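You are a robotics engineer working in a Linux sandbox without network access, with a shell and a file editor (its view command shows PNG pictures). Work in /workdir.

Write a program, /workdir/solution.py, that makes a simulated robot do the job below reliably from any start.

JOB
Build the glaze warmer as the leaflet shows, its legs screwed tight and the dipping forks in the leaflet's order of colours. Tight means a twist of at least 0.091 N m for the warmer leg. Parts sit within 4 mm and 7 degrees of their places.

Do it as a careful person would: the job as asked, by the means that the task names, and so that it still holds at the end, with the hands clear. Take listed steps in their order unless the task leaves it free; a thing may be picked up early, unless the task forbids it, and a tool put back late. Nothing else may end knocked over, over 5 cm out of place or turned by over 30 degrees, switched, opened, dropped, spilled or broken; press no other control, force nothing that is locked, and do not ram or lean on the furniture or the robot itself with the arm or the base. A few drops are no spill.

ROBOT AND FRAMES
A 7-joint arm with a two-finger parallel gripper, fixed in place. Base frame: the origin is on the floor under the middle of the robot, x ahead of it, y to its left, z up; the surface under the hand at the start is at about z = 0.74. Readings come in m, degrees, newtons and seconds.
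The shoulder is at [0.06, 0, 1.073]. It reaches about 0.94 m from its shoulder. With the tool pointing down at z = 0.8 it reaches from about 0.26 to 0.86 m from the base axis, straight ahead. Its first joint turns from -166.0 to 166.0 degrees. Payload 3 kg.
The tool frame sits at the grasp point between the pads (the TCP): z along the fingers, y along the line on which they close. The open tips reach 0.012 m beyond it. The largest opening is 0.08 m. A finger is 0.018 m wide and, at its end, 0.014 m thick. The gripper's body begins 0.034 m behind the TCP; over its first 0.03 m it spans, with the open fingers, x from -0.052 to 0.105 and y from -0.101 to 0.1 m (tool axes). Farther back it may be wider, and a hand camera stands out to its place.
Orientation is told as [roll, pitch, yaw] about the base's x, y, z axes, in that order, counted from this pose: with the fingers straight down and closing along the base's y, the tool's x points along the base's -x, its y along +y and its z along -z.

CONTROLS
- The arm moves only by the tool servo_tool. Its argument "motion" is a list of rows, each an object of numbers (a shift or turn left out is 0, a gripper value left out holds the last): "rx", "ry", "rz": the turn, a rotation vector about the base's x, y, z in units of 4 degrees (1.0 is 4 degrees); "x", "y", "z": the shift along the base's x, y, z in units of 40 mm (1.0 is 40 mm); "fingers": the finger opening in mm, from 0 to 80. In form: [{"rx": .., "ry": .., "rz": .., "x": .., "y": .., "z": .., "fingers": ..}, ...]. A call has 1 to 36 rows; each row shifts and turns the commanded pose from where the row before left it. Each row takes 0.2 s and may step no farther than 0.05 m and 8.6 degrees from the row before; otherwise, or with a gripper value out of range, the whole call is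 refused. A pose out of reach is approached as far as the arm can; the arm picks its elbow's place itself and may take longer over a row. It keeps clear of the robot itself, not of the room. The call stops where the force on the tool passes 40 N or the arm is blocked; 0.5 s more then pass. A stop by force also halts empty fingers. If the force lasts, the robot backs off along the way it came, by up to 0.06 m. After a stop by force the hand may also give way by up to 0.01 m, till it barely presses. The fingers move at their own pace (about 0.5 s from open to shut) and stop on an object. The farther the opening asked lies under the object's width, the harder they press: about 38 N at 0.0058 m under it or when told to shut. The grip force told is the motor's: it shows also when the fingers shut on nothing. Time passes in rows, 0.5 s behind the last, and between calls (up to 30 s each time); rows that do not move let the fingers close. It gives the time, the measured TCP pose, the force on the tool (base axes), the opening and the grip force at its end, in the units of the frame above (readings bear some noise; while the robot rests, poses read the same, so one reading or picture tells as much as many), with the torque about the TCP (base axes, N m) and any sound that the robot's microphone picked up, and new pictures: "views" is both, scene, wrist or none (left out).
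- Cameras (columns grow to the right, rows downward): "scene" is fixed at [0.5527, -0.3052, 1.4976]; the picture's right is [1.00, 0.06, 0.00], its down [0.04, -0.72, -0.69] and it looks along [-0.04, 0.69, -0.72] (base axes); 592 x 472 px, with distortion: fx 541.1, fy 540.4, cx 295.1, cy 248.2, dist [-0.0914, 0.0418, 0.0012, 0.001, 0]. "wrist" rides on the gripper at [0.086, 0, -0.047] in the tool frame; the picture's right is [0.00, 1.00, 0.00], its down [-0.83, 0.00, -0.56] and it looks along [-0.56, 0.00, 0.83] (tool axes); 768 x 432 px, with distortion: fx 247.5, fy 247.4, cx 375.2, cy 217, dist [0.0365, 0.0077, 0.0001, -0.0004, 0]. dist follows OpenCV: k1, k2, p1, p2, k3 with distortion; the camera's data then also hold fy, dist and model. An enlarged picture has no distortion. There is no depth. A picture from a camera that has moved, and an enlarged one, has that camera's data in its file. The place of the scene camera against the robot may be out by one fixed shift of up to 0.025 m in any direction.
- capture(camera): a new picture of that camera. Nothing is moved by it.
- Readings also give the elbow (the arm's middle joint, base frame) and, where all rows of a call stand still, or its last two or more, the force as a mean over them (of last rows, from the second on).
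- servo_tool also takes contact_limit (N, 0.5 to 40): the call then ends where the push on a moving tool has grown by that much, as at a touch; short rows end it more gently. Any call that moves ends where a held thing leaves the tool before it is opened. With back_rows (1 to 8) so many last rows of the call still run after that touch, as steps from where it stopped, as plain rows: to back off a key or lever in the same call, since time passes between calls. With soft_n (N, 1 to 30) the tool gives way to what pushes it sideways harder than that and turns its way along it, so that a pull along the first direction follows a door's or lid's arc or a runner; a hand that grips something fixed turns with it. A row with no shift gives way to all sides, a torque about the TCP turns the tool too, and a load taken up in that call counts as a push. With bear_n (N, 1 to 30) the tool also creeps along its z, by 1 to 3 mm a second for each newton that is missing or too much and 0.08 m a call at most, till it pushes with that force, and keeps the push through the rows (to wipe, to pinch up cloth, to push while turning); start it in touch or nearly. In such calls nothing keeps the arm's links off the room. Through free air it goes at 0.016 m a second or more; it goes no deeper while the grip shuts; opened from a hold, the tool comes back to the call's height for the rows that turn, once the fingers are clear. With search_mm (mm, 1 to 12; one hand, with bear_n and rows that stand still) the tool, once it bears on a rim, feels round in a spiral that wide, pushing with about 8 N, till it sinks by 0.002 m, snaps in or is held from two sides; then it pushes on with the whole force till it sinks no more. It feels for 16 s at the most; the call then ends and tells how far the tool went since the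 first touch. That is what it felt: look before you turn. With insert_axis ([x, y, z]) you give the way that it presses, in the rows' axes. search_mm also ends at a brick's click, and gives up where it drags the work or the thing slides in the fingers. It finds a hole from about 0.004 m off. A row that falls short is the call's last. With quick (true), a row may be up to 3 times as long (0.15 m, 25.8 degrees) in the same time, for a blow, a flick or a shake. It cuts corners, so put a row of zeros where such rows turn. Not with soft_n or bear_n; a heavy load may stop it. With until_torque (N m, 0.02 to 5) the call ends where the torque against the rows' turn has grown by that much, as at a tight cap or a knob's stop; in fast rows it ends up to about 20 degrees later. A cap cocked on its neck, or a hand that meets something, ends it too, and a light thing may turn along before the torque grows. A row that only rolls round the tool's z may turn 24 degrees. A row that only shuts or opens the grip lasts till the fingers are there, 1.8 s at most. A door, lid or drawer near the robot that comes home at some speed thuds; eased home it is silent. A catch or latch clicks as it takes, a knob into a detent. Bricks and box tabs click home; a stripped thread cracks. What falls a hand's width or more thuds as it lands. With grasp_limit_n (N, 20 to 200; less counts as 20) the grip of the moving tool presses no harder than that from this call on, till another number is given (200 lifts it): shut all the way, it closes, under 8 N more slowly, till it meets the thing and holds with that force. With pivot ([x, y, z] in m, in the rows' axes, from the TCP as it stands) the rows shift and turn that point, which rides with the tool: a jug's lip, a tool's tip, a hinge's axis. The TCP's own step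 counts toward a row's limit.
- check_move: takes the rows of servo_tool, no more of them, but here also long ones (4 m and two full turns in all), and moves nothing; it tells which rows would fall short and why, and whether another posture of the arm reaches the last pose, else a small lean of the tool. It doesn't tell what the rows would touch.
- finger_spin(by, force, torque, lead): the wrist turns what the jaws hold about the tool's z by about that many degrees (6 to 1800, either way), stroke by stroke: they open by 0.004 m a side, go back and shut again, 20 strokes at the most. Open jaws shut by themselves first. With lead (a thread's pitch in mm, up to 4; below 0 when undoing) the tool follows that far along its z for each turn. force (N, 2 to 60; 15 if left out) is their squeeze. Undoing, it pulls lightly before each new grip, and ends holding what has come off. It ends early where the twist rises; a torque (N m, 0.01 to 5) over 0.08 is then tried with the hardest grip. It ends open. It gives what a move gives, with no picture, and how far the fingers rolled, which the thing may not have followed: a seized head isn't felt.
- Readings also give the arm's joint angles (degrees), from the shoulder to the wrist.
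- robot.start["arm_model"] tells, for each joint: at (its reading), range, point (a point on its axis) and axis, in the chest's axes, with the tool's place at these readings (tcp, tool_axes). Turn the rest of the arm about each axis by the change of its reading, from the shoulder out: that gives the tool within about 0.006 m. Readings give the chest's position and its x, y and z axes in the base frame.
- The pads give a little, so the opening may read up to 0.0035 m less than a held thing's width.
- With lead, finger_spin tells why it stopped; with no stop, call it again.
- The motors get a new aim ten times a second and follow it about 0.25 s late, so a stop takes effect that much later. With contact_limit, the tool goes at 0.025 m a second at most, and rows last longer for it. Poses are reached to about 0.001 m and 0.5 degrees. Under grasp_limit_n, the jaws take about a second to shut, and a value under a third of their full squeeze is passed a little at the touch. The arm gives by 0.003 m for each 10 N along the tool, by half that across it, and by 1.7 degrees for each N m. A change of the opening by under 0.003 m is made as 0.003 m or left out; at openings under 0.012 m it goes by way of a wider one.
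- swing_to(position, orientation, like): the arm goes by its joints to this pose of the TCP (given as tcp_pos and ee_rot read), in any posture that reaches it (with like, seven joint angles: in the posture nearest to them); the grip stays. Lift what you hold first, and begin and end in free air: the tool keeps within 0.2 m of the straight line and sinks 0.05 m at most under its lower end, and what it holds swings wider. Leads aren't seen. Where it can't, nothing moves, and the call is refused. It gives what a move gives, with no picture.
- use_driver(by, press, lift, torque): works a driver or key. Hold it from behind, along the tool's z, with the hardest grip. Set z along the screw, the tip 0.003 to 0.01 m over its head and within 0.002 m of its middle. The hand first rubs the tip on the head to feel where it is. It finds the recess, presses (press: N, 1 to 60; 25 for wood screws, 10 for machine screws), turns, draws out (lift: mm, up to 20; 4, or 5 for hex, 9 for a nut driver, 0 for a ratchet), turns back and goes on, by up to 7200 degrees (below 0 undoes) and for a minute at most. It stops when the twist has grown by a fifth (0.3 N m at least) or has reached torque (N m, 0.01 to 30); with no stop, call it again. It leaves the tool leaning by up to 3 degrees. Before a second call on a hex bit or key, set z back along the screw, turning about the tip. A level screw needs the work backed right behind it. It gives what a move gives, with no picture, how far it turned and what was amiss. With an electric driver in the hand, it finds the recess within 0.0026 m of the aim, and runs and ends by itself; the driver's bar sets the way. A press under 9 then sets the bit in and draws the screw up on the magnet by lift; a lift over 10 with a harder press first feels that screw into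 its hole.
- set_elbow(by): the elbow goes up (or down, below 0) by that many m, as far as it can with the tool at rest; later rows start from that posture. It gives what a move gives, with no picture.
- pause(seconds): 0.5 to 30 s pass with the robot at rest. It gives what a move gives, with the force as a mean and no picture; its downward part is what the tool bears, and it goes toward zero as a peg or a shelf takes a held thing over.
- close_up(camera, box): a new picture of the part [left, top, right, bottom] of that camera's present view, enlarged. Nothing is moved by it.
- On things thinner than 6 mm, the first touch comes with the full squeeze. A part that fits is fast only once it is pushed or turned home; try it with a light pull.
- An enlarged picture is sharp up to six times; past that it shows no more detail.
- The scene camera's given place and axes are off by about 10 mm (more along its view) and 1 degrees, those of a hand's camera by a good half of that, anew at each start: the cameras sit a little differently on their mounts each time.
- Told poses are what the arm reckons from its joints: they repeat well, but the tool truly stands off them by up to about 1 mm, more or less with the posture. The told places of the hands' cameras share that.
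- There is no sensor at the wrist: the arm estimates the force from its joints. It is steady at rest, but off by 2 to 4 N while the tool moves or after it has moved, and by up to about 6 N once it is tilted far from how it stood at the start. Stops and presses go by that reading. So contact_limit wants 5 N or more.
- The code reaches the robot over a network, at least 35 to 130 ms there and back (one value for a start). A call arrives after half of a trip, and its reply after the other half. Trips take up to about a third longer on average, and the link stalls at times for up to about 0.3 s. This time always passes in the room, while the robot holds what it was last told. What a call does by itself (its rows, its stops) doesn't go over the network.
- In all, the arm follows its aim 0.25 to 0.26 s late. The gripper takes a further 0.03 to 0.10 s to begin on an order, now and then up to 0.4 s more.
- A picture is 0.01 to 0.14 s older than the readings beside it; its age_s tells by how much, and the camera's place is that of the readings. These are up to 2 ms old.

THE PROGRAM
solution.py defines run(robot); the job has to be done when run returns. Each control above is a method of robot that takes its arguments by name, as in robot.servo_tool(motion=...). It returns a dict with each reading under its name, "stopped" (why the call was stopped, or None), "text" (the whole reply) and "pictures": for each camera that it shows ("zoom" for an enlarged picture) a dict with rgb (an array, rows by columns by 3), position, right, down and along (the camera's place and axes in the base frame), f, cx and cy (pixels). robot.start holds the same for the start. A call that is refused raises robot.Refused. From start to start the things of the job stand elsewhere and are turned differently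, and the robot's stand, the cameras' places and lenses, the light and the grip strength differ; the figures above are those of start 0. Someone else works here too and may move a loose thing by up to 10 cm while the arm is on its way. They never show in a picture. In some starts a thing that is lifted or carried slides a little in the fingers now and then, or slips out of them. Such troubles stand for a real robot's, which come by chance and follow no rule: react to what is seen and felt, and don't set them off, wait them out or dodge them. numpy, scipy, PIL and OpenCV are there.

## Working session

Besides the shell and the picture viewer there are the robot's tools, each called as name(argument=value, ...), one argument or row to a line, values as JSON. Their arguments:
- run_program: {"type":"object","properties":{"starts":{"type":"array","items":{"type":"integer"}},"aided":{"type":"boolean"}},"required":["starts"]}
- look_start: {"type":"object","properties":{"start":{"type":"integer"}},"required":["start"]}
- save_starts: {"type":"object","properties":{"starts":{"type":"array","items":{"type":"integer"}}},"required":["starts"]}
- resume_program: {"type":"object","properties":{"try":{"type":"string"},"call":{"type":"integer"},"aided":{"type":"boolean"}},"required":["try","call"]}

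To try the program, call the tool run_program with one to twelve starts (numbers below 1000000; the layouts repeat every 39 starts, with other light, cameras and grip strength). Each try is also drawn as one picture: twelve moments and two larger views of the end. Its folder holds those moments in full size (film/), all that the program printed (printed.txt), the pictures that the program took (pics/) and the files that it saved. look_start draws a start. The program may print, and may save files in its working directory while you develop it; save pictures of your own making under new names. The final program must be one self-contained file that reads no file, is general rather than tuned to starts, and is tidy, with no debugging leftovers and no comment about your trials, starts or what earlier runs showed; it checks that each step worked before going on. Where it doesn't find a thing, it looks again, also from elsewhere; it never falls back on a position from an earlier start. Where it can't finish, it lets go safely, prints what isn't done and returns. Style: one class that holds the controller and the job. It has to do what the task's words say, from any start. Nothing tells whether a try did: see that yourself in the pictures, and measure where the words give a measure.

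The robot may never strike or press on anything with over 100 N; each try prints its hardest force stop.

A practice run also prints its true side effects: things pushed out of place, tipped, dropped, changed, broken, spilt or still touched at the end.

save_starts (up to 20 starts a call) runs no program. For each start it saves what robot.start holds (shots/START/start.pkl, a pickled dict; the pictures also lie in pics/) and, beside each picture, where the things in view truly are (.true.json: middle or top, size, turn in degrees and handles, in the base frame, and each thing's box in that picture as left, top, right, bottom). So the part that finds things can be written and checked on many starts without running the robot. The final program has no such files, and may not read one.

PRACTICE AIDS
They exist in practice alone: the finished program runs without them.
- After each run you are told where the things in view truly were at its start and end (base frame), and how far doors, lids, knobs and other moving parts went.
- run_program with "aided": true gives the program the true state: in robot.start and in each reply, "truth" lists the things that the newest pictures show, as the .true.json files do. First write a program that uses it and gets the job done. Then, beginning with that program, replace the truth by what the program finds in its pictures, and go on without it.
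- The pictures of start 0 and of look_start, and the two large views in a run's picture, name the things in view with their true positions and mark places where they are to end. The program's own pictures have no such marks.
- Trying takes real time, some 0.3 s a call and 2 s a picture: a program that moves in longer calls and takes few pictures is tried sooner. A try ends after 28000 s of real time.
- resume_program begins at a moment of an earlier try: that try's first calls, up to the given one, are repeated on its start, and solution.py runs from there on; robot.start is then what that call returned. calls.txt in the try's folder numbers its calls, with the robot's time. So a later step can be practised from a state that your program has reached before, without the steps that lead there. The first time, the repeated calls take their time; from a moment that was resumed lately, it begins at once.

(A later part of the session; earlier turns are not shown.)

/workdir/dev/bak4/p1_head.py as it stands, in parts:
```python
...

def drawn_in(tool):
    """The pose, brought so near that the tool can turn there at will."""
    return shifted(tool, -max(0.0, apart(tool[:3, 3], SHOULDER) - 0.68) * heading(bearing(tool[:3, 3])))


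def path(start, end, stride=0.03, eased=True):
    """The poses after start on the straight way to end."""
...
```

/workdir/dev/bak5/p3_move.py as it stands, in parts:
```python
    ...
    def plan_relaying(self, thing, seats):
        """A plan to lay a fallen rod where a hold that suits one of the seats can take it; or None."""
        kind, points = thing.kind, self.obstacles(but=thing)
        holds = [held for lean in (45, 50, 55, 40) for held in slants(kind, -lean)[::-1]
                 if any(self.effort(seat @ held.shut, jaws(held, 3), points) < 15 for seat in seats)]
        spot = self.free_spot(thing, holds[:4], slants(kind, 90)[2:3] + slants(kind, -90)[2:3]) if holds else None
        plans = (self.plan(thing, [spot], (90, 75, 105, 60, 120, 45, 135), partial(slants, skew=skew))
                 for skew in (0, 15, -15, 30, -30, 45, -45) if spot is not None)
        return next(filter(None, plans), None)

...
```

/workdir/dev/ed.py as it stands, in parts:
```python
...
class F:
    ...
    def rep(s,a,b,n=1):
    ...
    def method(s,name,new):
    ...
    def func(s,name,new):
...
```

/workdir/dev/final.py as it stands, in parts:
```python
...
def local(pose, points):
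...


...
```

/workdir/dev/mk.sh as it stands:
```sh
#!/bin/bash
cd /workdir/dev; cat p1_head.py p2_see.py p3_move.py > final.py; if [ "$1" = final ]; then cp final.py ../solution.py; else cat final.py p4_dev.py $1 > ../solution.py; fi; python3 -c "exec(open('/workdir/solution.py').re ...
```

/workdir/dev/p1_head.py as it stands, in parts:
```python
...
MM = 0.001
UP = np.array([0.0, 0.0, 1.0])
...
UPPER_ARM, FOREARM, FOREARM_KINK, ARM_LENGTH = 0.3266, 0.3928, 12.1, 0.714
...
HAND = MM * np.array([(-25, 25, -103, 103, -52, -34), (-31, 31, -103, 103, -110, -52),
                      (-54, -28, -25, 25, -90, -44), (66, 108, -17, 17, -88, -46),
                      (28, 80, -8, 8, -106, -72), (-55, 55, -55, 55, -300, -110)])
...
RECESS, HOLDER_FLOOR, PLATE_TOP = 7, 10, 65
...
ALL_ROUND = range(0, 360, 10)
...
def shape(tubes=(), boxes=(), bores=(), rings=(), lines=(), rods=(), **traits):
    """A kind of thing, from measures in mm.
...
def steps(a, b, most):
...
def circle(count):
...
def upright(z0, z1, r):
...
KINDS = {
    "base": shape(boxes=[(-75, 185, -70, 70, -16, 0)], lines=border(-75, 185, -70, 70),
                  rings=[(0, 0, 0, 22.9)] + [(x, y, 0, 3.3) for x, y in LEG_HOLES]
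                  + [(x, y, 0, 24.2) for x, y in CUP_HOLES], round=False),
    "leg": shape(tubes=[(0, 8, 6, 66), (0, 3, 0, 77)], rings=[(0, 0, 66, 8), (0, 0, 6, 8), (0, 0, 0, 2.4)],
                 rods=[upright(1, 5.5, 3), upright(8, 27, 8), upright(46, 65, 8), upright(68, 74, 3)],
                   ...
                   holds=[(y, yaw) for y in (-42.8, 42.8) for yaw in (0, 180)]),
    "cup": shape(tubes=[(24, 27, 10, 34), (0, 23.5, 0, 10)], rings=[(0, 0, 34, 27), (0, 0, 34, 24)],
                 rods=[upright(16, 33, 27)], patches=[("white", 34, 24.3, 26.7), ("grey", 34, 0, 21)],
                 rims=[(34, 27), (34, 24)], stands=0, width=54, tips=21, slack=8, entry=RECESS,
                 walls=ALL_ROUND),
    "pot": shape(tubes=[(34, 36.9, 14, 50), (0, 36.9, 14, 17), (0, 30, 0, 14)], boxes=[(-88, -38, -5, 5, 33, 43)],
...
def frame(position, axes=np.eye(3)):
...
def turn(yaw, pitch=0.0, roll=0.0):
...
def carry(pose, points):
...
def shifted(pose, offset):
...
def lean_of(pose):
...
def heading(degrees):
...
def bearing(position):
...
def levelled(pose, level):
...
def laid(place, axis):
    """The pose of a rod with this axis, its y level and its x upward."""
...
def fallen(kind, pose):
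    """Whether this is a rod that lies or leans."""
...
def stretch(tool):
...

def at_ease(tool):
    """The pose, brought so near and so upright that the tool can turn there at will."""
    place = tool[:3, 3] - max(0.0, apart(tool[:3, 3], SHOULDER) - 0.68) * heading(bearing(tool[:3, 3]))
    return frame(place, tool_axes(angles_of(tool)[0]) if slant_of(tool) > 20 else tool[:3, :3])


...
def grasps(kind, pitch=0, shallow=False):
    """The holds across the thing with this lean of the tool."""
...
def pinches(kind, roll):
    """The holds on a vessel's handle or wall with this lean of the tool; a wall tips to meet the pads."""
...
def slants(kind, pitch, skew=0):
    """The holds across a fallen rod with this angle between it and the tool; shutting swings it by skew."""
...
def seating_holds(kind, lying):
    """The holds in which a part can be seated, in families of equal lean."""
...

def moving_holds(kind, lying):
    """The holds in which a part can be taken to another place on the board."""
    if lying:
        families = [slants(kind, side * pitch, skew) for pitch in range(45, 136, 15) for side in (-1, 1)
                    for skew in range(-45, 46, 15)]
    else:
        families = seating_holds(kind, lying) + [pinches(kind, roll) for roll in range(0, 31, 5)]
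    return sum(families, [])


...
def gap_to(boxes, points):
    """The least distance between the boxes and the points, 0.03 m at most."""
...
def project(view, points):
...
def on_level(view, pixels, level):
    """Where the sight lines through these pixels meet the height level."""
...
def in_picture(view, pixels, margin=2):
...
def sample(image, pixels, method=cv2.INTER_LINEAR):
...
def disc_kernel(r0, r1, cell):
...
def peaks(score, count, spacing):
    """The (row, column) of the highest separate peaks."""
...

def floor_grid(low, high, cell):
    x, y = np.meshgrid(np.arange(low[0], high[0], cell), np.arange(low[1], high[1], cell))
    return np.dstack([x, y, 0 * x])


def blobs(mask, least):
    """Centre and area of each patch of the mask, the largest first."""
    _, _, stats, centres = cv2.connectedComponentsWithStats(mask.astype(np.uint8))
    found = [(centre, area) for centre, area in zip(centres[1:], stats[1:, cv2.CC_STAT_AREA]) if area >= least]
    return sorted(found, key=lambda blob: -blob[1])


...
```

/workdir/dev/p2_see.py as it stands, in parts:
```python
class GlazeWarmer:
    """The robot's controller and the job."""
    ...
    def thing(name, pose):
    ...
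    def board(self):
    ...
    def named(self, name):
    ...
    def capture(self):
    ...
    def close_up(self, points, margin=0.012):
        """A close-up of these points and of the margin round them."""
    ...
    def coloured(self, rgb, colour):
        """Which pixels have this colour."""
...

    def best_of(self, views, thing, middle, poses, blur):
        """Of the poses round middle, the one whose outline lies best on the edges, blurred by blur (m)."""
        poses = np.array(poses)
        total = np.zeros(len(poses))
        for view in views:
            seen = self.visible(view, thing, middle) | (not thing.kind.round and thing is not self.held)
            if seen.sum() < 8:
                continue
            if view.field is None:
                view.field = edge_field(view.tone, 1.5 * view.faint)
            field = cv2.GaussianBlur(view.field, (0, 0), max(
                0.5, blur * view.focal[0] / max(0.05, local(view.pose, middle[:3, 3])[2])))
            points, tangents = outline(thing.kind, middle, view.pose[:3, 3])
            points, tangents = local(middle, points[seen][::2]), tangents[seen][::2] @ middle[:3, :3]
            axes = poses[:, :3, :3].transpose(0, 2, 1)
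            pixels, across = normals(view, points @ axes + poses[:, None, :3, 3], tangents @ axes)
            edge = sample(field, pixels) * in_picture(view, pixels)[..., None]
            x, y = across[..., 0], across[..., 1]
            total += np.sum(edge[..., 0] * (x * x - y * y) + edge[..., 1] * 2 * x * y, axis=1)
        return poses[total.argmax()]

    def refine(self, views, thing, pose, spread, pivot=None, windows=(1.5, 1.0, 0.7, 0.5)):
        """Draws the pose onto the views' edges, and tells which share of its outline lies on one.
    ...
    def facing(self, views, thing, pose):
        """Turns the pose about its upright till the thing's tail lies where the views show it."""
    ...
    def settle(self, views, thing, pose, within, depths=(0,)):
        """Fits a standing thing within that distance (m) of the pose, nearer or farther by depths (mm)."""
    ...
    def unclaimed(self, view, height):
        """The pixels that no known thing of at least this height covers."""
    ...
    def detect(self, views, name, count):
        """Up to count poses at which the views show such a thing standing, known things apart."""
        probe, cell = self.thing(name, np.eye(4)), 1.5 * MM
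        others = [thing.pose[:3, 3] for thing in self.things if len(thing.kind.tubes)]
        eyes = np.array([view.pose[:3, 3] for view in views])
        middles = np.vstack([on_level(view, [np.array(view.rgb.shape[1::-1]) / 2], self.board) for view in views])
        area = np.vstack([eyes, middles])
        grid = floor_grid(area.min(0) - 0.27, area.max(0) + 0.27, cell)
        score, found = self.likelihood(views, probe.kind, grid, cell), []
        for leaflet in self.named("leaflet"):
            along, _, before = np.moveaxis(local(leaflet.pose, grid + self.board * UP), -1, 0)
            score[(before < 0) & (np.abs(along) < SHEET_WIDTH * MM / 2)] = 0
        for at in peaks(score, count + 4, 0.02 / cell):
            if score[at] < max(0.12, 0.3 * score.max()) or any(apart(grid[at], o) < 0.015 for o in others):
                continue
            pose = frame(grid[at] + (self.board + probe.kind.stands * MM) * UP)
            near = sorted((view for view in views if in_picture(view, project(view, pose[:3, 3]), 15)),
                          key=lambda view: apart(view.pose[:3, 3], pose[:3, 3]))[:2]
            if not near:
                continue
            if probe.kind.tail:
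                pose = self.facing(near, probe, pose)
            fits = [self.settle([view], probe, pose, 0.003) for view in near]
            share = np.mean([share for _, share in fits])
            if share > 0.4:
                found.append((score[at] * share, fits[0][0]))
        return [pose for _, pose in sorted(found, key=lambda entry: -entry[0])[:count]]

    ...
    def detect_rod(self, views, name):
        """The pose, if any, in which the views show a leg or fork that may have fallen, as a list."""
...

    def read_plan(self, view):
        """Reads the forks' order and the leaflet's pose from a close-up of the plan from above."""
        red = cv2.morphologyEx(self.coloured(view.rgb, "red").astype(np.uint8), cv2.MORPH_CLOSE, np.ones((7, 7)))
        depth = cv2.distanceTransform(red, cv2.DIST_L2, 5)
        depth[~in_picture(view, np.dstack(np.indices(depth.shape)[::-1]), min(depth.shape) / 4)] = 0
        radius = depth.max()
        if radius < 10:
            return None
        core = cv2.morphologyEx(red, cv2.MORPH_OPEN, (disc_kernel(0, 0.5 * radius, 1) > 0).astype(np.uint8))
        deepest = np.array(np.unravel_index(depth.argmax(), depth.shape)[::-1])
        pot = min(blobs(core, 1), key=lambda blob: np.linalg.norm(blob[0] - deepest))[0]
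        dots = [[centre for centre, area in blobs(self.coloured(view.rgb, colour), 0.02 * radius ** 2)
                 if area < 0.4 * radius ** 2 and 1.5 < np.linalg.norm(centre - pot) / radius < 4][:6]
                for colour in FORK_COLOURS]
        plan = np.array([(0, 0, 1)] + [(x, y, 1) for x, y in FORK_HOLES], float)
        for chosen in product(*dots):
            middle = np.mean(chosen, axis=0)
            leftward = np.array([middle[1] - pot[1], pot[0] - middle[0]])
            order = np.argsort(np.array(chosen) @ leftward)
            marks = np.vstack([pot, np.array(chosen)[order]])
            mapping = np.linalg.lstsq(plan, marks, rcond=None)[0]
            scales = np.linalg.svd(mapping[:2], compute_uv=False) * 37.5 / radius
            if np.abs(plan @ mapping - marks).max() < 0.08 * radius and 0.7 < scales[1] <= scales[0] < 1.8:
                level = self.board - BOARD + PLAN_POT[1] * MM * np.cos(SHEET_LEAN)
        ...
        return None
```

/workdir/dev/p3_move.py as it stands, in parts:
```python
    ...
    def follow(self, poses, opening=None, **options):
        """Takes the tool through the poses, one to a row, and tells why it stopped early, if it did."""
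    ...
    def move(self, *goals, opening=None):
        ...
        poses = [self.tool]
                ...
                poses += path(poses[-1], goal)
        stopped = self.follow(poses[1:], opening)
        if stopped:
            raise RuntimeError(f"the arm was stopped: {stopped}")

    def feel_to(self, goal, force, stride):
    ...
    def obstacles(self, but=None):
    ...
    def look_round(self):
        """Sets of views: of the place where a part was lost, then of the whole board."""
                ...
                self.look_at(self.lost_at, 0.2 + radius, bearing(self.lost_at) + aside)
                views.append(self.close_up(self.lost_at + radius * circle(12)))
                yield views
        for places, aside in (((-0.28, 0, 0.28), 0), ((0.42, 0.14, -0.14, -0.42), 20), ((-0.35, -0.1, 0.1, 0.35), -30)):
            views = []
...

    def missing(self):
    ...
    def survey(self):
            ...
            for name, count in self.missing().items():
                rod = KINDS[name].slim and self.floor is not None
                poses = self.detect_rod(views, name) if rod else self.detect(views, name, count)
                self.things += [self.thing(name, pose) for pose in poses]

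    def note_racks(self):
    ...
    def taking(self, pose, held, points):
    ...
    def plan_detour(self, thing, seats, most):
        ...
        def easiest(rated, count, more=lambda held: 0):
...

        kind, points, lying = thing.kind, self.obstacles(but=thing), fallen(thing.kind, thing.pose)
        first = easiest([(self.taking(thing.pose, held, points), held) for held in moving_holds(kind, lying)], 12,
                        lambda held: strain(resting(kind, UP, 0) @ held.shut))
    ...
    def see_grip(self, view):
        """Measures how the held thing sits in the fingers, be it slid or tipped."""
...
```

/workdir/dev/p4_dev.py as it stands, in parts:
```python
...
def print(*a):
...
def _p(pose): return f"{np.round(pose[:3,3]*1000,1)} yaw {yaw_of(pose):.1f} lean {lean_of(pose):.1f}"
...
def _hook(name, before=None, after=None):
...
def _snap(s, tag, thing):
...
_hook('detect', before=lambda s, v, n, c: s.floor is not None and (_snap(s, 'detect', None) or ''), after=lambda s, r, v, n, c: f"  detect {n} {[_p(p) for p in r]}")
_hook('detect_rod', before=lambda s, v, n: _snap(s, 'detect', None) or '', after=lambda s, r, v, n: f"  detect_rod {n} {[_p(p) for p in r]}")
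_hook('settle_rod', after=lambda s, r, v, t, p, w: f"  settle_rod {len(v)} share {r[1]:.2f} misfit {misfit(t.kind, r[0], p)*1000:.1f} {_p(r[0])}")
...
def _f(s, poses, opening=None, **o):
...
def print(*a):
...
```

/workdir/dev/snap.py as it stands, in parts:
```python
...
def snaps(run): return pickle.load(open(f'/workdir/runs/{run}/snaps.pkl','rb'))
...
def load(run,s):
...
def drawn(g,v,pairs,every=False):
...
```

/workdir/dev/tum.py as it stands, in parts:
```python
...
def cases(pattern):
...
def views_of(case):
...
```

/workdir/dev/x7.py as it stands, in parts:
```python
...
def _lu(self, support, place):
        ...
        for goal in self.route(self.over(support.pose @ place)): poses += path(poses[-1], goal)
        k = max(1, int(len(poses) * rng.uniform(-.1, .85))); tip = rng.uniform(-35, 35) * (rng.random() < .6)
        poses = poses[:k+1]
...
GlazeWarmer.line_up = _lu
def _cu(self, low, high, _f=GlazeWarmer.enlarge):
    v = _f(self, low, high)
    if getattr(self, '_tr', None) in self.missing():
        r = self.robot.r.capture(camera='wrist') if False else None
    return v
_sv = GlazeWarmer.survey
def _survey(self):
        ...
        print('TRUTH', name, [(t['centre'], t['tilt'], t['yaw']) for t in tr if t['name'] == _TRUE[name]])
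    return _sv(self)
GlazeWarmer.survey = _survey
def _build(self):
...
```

View /workdir/dev/t.png

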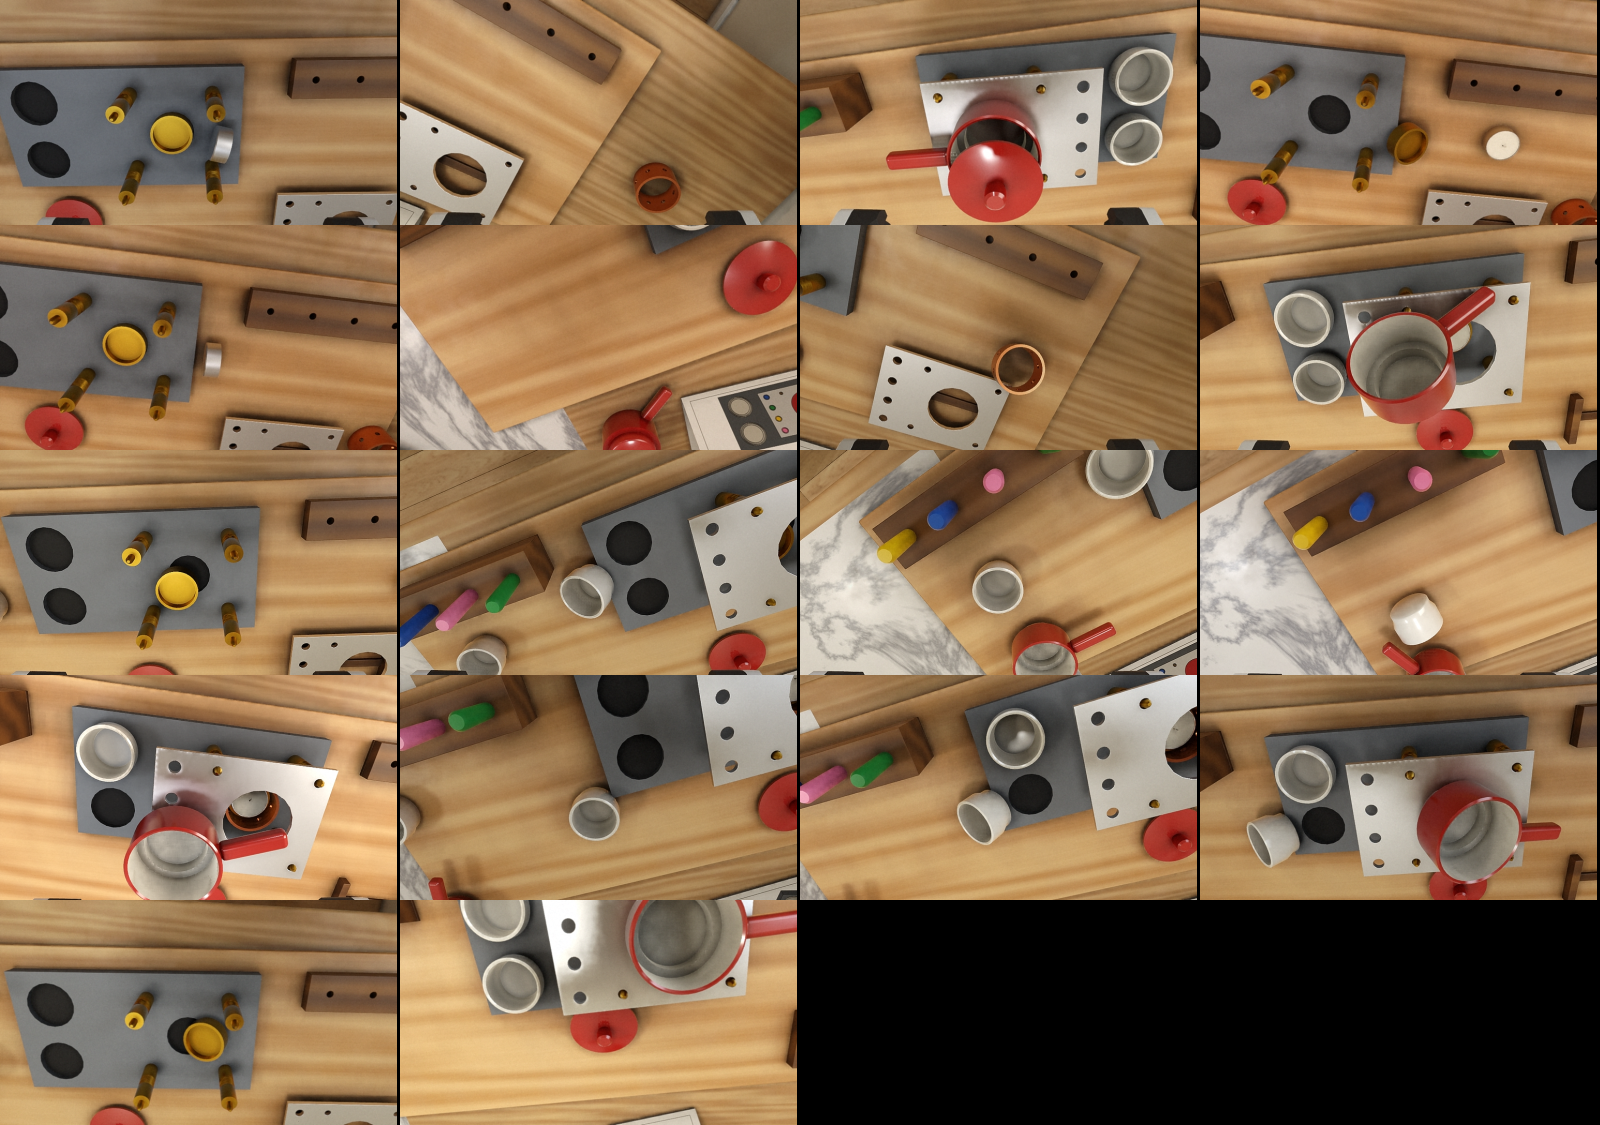

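```bash
cd /workdir/dev; cat > e3.py <<'E'
from ed import F
with F('p1_head.py') as f:
    f.rep('''def at_ease(tool):''','''def drawn_in(tool):
    """The pose, brought toward the robot by as much as it lies beyond the arm's reach."""
    return shifted(tool, min(0.0, ARM_LENGTH - stretch(tool)) * heading(bearing(tool[:3, 3])))


def at_ease(tool):''')
    f.rep('''def floor_grid(low, high, cell):
    x, y = np.meshgrid(np.arange(low[0], high[0], cell), np.arange(low[1], high[1], cell))
    return np.dstack([x, y, 0 * x])
''','''def floor_grid(low, high, cell):
    x, y = np.meshgrid(np.arange(low[0], high[0], cell), np.arange(low[1], high[1], cell))
    return np.dstack([x, y, 0 * x])


def grid_under(views, level, cell):
    """A grid of the floor that holds what the views show at the height level."""
    middles = [on_level(view, [np.array(view.rgb.shape[1::-1]) / 2], level)[0] for view in views]
    area = np.array(middles + [view.pose[:3, 3] for view in views])
    return floor_grid(area.min(0) - 0.27, area.max(0) + 0.27, cell)
''')
with F('p2_see.py') as f:
    f.rep('''    def best_of(self, views, thing, middle, poses, blur):
        """Of the poses round middle, the one whose outline lies best on the edges, blurred by blur (m)."""
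''','''    def edge_scores(self, views, thing, middle, poses, blur):
        """For poses round middle, how well the outline lies on the views' edges, blurred by blur (m)."""
''')
    f.rep('''        return poses[total.argmax()]
''','''        return total

    def best_of(self, views, thing, middle, poses, blur):
        return poses[self.edge_scores(views, thing, middle, poses, blur).argmax()]
''')
    f.rep('''        eyes = np.array([view.pose[:3, 3] for view in views])
        middles = np.vstack([on_level(view, [np.array(view.rgb.shape[1::-1]) / 2], self.board) for view in views])
        area = np.vstack([eyes, middles])
        grid = floor_grid(area.min(0) - 0.27, area.max(0) + 0.27, cell)
''','''        grid = grid_under(views, self.board, cell)
''')
    f.rep('''    def read_plan(self, view):''','''    def heaps(self, views, kind):
        """The places in space at which two views or more most show a heap of this kind's colour and size."""
        colour, radius, cell = kind.patches[0][0], kind.bounds[:, 1].max(), 0.003
        grid, levels = grid_under(views, self.board, cell), self.board + steps(0, 0.135, 0.007)
        total, count = np.zeros((2, len(levels), *grid.shape[:2]), np.float32)
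        for view in views:
            mask = self.coloured(view.rgb, colour).astype(np.uint8)
            cv2.drawContours(mask, cv2.findContours(mask, cv2.RETR_EXTERNAL, cv2.CHAIN_APPROX_SIMPLE)[0], -1, 1, -1)
            mask = mask * (1 + self.unclaimed(view, 0)) / 2
            for index, level in enumerate(levels):
                pixels = project(view, grid + level * UP)
                flat, seen = sample(mask, pixels), in_picture(view, pixels, 10)
                core, rim = (cv2.filter2D(flat, -1, disc_kernel(a * radius, b * radius, cell)) for a, b in ((0, 1), (1.2, 1.6)))
                total[index] += seen * np.log((core - rim).clip(0.02))
                count[index] += seen
        score = np.exp(total / count.clip(1)) * (count > 1)
        return [grid[at] + levels[score[:, at[0], at[1]].argmax()] * UP for at in peaks(score.max(0), 3, radius / cell)]

    def detect_tumbled(self, views, name):
        """The pose, if any, in which the views show a part that may have landed askew or on others, as a list."""
        probe, guesses, found = self.thing(name, np.eye(4)), [], []
        foot = frame(-probe.kind.top / 2 * UP)
        others = [carry(thing.pose, thing.kind.top / 2 * UP) for thing in self.named(name)]
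        shifts = np.array(list(product(steps(-12, 12, 3), repeat=3))) * MM
        axes = [turn(yaw, lean)[:, 2] for lean in range(0, 91, 15)
                for yaw in steps(0, 360, 15 / max(np.sin(np.radians(lean)), 0.01))[1:]]
        for place in self.heaps(views, probe.kind):
            for axis in axes if all(np.linalg.norm(place - other) > 0.025 for other in others) else ():
                pose = laid(place, axis) @ foot
                poses = [shifted(pose, shift) for shift in shifts]
                scores = self.edge_scores(views, probe, pose, poses, 1.5 * MM)
                guesses.append((scores.max(), poses[scores.argmax()]))
        for _, pose in sorted(guesses, key=lambda guess: -guess[0])[:8]:
            if probe.kind.tail:
                pose = self.facing(views, probe, pose)
            pose, share = self.refine(views, probe, pose, (3, 3, 3, 8, 8, 8), frame(carry(pose, -foot[:3, 3])), (3, 2, 1.5, 1, 0.7, 0.5))
            found.append((share, pose))
        self.found = found
        return [pose for share, pose in sorted(found, key=lambda entry: -entry[0])[:1] if share > 0.65]

    def read_plan(self, view):''')
with F('p3_move.py') as f:
    f.rep('''        stopped = self.follow(poses[1:], opening)
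        if stopped:
            raise RuntimeError(f"the arm was stopped: {stopped}")
''','''        stopped = self.follow([drawn_in(pose) for pose in poses[1:]], opening)
        if stopped or np.linalg.norm((self.tool - drawn_in(goals[-1]))[:3, 3]) > 0.01:
            raise RuntimeError(f"the arm did not arrive: {stopped or 'it fell short'}")
''')
E
python3 e3.py; ./mk.sh; cat > t1.py <<'E'
from tum import *
pat,part=sys.argv[1],int(sys.argv[2]); ims=[]; k=0
for c in cases(pat):
    g,V,w,extra,tr=views_of(c); kind=KINDS[c[1]]
    odd=tr is None or tr[1]>2 or tr[0][2]>.7505+kind.top/2+.003
    if not odd or tr is None: continue
    k+=1
    if k%2!=part: continue
    V=V if len(V)>1 else V+[w]+extra
    t0=time.time(); H=g.heaps(V,kind); r=g.detect_tumbled(V,c[1]); T=np.array(tr[0])
    f=sorted(g.found,key=lambda e:-e[0])
    print(c[0],c[1],'tilt',tr[1],len(V),'heap',[int(np.linalg.norm(h-T)*1000) for h in H],'|',' '.join(f"{s:.2f}/{np.linalg.norm(carry(p,kind.top/2*UP)-T)*1000:.0f}/{lean_of(p):.0f}" for s,p in f[:5]),f'{time.time()-t0:.0f}s',flush=True)
    if f: cv2.imwrite(f'/tmp/tu_{k:02d}.png',drawn(g,V[0],[(g.thing(c[1],np.eye(4)),f[0][1])]))
E
rm -f /tmp/tu_*; export OMP_NUM_THREADS=1; (python3 t1.py '032_*' 0 > /tmp/a0 2>&1 & python3 t1.py '032_*' 1 > /tmp/a1 2>&1; wait); cat /tmp/a0 /tmp/a1
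```

```text
1685 ../solution.py
032_start1 screen tilt 180 3 heap [23, 114, 17] | 0.68/4/3 0.66/2/2 0.63/8/5 0.63/16/9 0.62/4/6 52s
032_start10 holder tilt 32 3 heap [3, 48, 94] | 0.87/2/32 0.87/2/32 0.68/6/18 0.68/7/22 0.64/3/37 40s
032_start10 pot tilt 180 3 heap [25, 220, 36] | 0.60/27/5 0.44/224/20 0.42/221/53 0.40/222/14 0.40/223/35 56s
032_start2 pot tilt 59 3 heap [30, 60, 204] | 0.90/25/59 0.89/25/59 0.66/198/8 0.60/208/33 0.54/26/12 74s
032_start3 cup tilt 29 3 heap [15, 67, 252] | 0.84/1/29 0.83/1/29 0.61/3/26 0.59/1/12 0.59/9/40 26s
032_start4 cup tilt 90 3 heap [8, 39, 92] | 0.52/10/45 0.51/6/11 0.51/11/38 0.48/14/57 0.46/4/18 33s
032_start6 cup tilt 5 3 heap [9, 73, 37] | 0.99/1/5 0.98/2/5 0.98/1/5 0.71/16/60 0.65/26/53 35s
032_start6 pot tilt 20 3 heap [129, 84, 178] | 0.63/165/37 0.62/176/31 0.61/173/33 0.59/167/16 0.57/174/24 74s
032_start8 lid tilt 16 3 heap [26, 36, 121] | 0.91/2/16 0.88/3/16 0.66/11/2 0.59/12/3 0.55/15/69 32s
032_start0 tealight tilt 90 2 heap [125, 108, 147] | 0.60/112/59 0.56/105/70 0.55/114/39 0.55/114/37 0.54/126/38 20s
032_start1 lid tilt 0 3 heap [5, 323, 46] | 0.80/2/2 0.79/2/2 0.77/2/2 0.77/1/0 0.77/1/0 25s
032_start10 tealight tilt 90 2 heap [22, 11, 15] | 0.88/5/94 0.88/5/94 0.77/36/92 0.74/35/62 0.68/33/35 22s
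032_start2 screen tilt 22 3 heap [24, 79, 30] | 0.88/2/23 0.61/14/29 0.60/21/17 0.57/14/28 0.56/22/28 49s
032_start3 holder tilt 0 2 heap [29, 16, 62] | 0.81/1/1 0.81/1/0 0.80/1/1 0.80/1/1 0.79/1/11 30s
032_start3 cup tilt 29 3 heap [167, 157, 166] | 0.98/167/0 0.98/167/0 0.98/167/0 0.98/167/0 0.98/167/0 31s
032_start4 pot tilt 0 3 heap [185, 147, 44] | 0.52/189/64 0.50/193/47 0.50/28/17 0.50/200/45 0.47/32/16 66s
032_start6 cup tilt 42 3 heap [19, 148, 146] | 0.87/2/43 0.56/4/17 0.54/7/26 0.53/4/21 0.53/9/24 28s
032_start8 holder tilt 19 2 heap [7, 38, 78] | 0.86/3/18 0.85/2/18 0.85/2/18 0.82/2/18 0.74/7/26 28s
```

```bash
cd /workdir/dev; cat > t2.py <<'E'
from tum import *
for c in cases('032_start4'):
    if c[1]!='cup': continue
    g,V,w,extra,tr=views_of(c)
    if tr[1]<80: continue
    T=np.array(tr[0]); ims=[]
    for v in V+extra:
        u=project(v,T).astype(int); r=int(0.045*v.focal[0]/local(v.pose,T)[2])
        ims.append(cv2.resize(v.rgb[max(0,u[1]-r):u[1]+r,max(0,u[0]-r):u[0]+r,::-1],(500,500),interpolation=cv2.INTER_CUBIC))
    cv2.imwrite('t.png',np.hstack(ims))
E
python3 t2.py
```

```text
(no output)
```

View /workdir/dev/t.png

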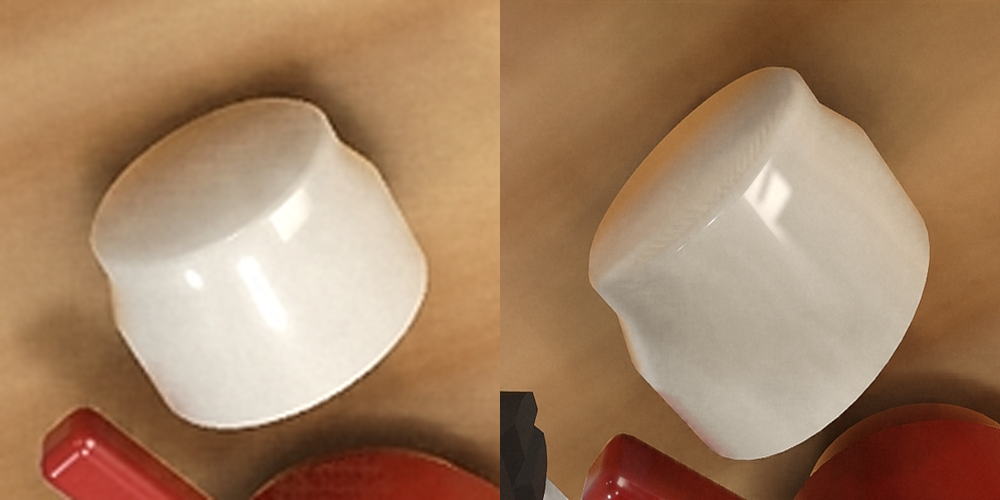

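```bash
cd /workdir/dev; cat > e4.py <<'E'
from ed import F
with F('p1_head.py') as f:
    f.rep('''rings=[(0, 0, 34, 27), (0, 0, 34, 24)],
                 rods=[upright(16, 33, 27)], patches=[("white", 34, 24.3, 26.7), ("grey", 34, 0, 21)],
                 rims=[(34, 27), (34, 24)], stands=0, width=54, tips=21, slack=8, entry=RECESS,
                 walls=ALL_ROUND),''','''rings=[(0, 0, 34, 27), (0, 0, 34, 24), (0, 0, 0.3, 23.4)],
                 rods=[upright(16, 33, 27)], patches=[("white", 34, 24.3, 26.7), ("grey", 34, 0, 21)],
                 rims=[(34, 27), (34, 24)], stands=0, width=54, tips=21, slack=8, entry=RECESS, walls=ALL_ROUND),''')
    f.func('moving_holds','''
def moving_holds(kind, pose):
    """The holds in which a part at this pose can be taken to another place on the board."""
    if fallen(kind, pose):
        return [held for pitch in range(45, 136, 15) for side in (-1, 1) for skew in range(-45, 46, 15)
                for held in slants(kind, side * pitch, skew)]
    families = seating_holds(kind, False) + [pinches(kind, roll) for roll in range(0, 31, 5)]
    if lean_of(pose) > 20:
        families += [grasps(kind, side * pitch) for pitch in range(35, 56, 5) for side in (-1, 1)]
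    return [held for held in sum(families, []) if gap_to(HAND, local(held.reach, kind.cloud)) > 0]
''')
with F('p2_see.py') as f:
    f.method('detect_tumbled','''
    def tumbles(self, views, thing):
        """The likeliest rough poses of a part that may have landed askew or on other things."""
        half, guesses = thing.kind.top / 2 * UP, []
        shifts = MM * np.array(list(product(steps(-12, 12, 3), repeat=3)))
        axes = [turn(yaw, lean)[:, 2] for lean in range(0, 91, 15)
                for yaw in steps(0, 360, 15 / max(np.sin(np.radians(lean)), 0.01))[1:]]
        for place, axis in product(self.heaps(views, thing.kind), axes):
            pose = laid(place - axis * half[2], axis)
            scores = self.edge_scores(views, thing, pose, [shifted(pose, shift) for shift in shifts], 1.5 * MM)
            guesses.append((scores.max(), shifted(pose, shifts[scores.argmax()])))
        poses = [pose for _, pose in sorted(guesses, key=lambda guess: -guess[0])[:8]]
        return [self.facing(views, thing, pose) for pose in poses] if thing.kind.tail else poses

    def detect_stray(self, views, name):
        """The pose, if any, in which the views show a part that was moved or fell, as a list."""
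        probe, found = self.thing(name, np.eye(4)), []
        half = probe.kind.top / 2 * UP
        for pose in self.detect(views, name, 1):
            pose, share = self.refine(views, probe, pose, (3, 3, 1, 0, 0, 0 if probe.kind.round else 3))
            found.append((share + 0.1, pose))
        for pose in [] if found and found[0][0] > 0.9 else self.tumbles(views, probe):
            pose, share = self.refine(views, probe, pose, (3, 3, 3, 8, 8, 8), frame(carry(pose, half)),
                                      windows=(3, 2, 1.5, 1, 0.7, 0.5))
            if all(np.linalg.norm(carry(pose - other.pose, half)) > 0.015 for other in self.named(name)):
                found.append((share, pose if lean_of(pose) > 3 else levelled(pose, pose[2, 3])))
        self.found = found
        return [pose for share, pose in sorted(found, key=lambda entry: -entry[0])[:1] if share > 0.72]
''')
with F('p3_move.py') as f:
    f.rep('''                views.append(self.close_up(self.lost_at + radius * circle(12)))
                yield views
''','''                views.append(self.close_up(np.vstack([self.lost_at + radius * circle(12), self.lost_at + 0.14 * UP])))
                if len(views) > 1:
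                    yield views
''')
    f.rep('''                rod = KINDS[name].slim and self.floor is not None
                poses = self.detect_rod(views, name) if rod else self.detect(views, name, count)
                self.things += [self.thing(name, pose) for pose in poses]
''','''                again = self.detect_rod if KINDS[name].slim else self.detect_stray
                poses = self.detect(views, name, count) if self.floor is None else again(views, name)
                self.things += [self.thing(name, pose) for pose in poses]
''')
    f.rep('''kind, points, lying = thing.kind, self.obstacles(but=thing), fallen(thing.kind, thing.pose)
        first = easiest([(self.taking(thing.pose, held, points), held) for held in moving_holds(kind, lying)], 12,''',
    '''kind, points = thing.kind, self.obstacles(but=thing)
        first = easiest([(self.taking(thing.pose, held, points), held) for held in moving_holds(kind, thing.pose)], 12,''')
with F('p4_dev.py') as f:
    f.rep("_hook('detect_rod',","""_hook('detect_stray', after=lambda s, r, v, n: f"  STRAY {n} {len(v)} " + ' '.join(f"{a:.2f}" for a, _ in s.found) + f" {[_p(p) for p in r]}")
_hook('detect_rod',""")
with F('x7.py') as f:
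    f.rep("""    return _sv(self)
""","""        for vs in self.look_round():
            if len(vs) == 3: break
    return _sv(self)
""")
    f.rep("""def _cu(self, low, high, _f=GlazeWarmer.enlarge):
    v = _f(self, low, high)
    if getattr(self, '_tr', None) in self.missing():
        r = self.robot.r.capture(camera='wrist') if False else None
    return v
""","""def _cu(self, low, high, _f=GlazeWarmer.enlarge):
    v = _f(self, low, high)
    if self.floor is not None and self.missing(): _snap(self, 'detect', None)
    return v
GlazeWarmer.enlarge = _cu
""")
    f.rep("rng.uniform(-.1, .85)","rng.uniform(.1, .92)")
E
python3 e4.py; ./mk.sh x7.py; cat > t3.py <<'E'
from snap import *
for n,k in KINDS.items():
    if hasattr(k,'width') and not k.slim:
        allh=sum(seating_holds(k,False),[]); pin=sum([pinches(k,r) for r in range(0,31,5)],[]); st=sum([grasps(k,s*p) for p in range(35,56,5) for s in(-1,1)],[])
        print(n,[(sum(gap_to(HAND,local(h.reach,k.cloud))>0 for h in H),len(H)) for H in (allh,pin,st)])
E
python3 t3.py; cat > t4.py <<'E'
from snap import *
import copy
old=shape(tubes=[(24, 27, 10, 34), (0, 23.5, 0, 10)], rings=[(0, 0, 34, 27), (0, 0, 34, 24)], rods=[upright(16, 33, 27)])
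new=KINDS['cup']; keep={k:getattr(new,k) for k in('points','radii','cores','tangents')}
R={}
for d in sorted(glob.glob('/workdir/runs/031_*')):
    run=d.split('/')[-1]
    for s in snaps(run):
        if s['thing'] is None or s['things'][s['thing']][0]!='cup': continue
        o=[]
        for src in (vars(old),keep):
            for k in keep: setattr(new,k,src[k])
            g,v,t=load(run,s)
            if s['tag']=='grip': sh=g.see_grip(v); p=t.pose
            elif s['tag']=='settle': p,sh=g.settle([v],t,t.pose,.008)
            else: p,sh=g.refine([v],t,t.pose,(2,2,1,2,2,0),windows=(3,2,1.2,.7,.5))
            o.append((sh,p))
        R.setdefault(s['tag'],[]).append((o[0][0],o[1][0],*((o[1][1]-o[0][1])[:3,3]*1000)))
for k,a in R.items(): a=np.array(a); print(k,len(a),'mean',a.mean(0),'min',a.min(0),'max',a.max(0))
E
OMP_NUM_THREADS=2 python3 t4.py
```

```text
1744 ../solution.py
holder [(np.int64(936), 936), (0, 0), (np.int64(360), 360)]
tealight [(np.int64(936), 936), (0, 0), (np.int64(360), 360)]
screen [(np.int64(936), 936), (np.int64(504), 504), (np.int64(360), 360)]
plate [(np.int64(104), 104), (0, 0), (np.int64(26), 40)]
cup [(np.int64(936), 936), (np.int64(504), 504), (np.int64(360), 360)]
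pot [(np.int64(780), 780), (np.int64(318), 322), (np.int64(253), 300)]
lid [(np.int64(936), 936), (0, 0), (np.int64(360), 360)]
settle 26 mean [ 0.98  0.98  0.01  0.01 -0.07] min [ 0.94  0.91 -0.16 -0.06 -0.1 ] max [1.   1.   0.15 0.1  0.  ]
grip 58 mean [ 0.9   0.91  0.05  0.11 -0.15] min [ 0.69  0.69 -2.18 -0.47 -1.65] max [1.   1.   0.78 2.29 0.07]
confirm 50 mean [0.97 0.97 0.   0.   0.  ] min [0.51 0.51 0.   0.   0.  ] max [1. 1. 0. 0. 0.]
```

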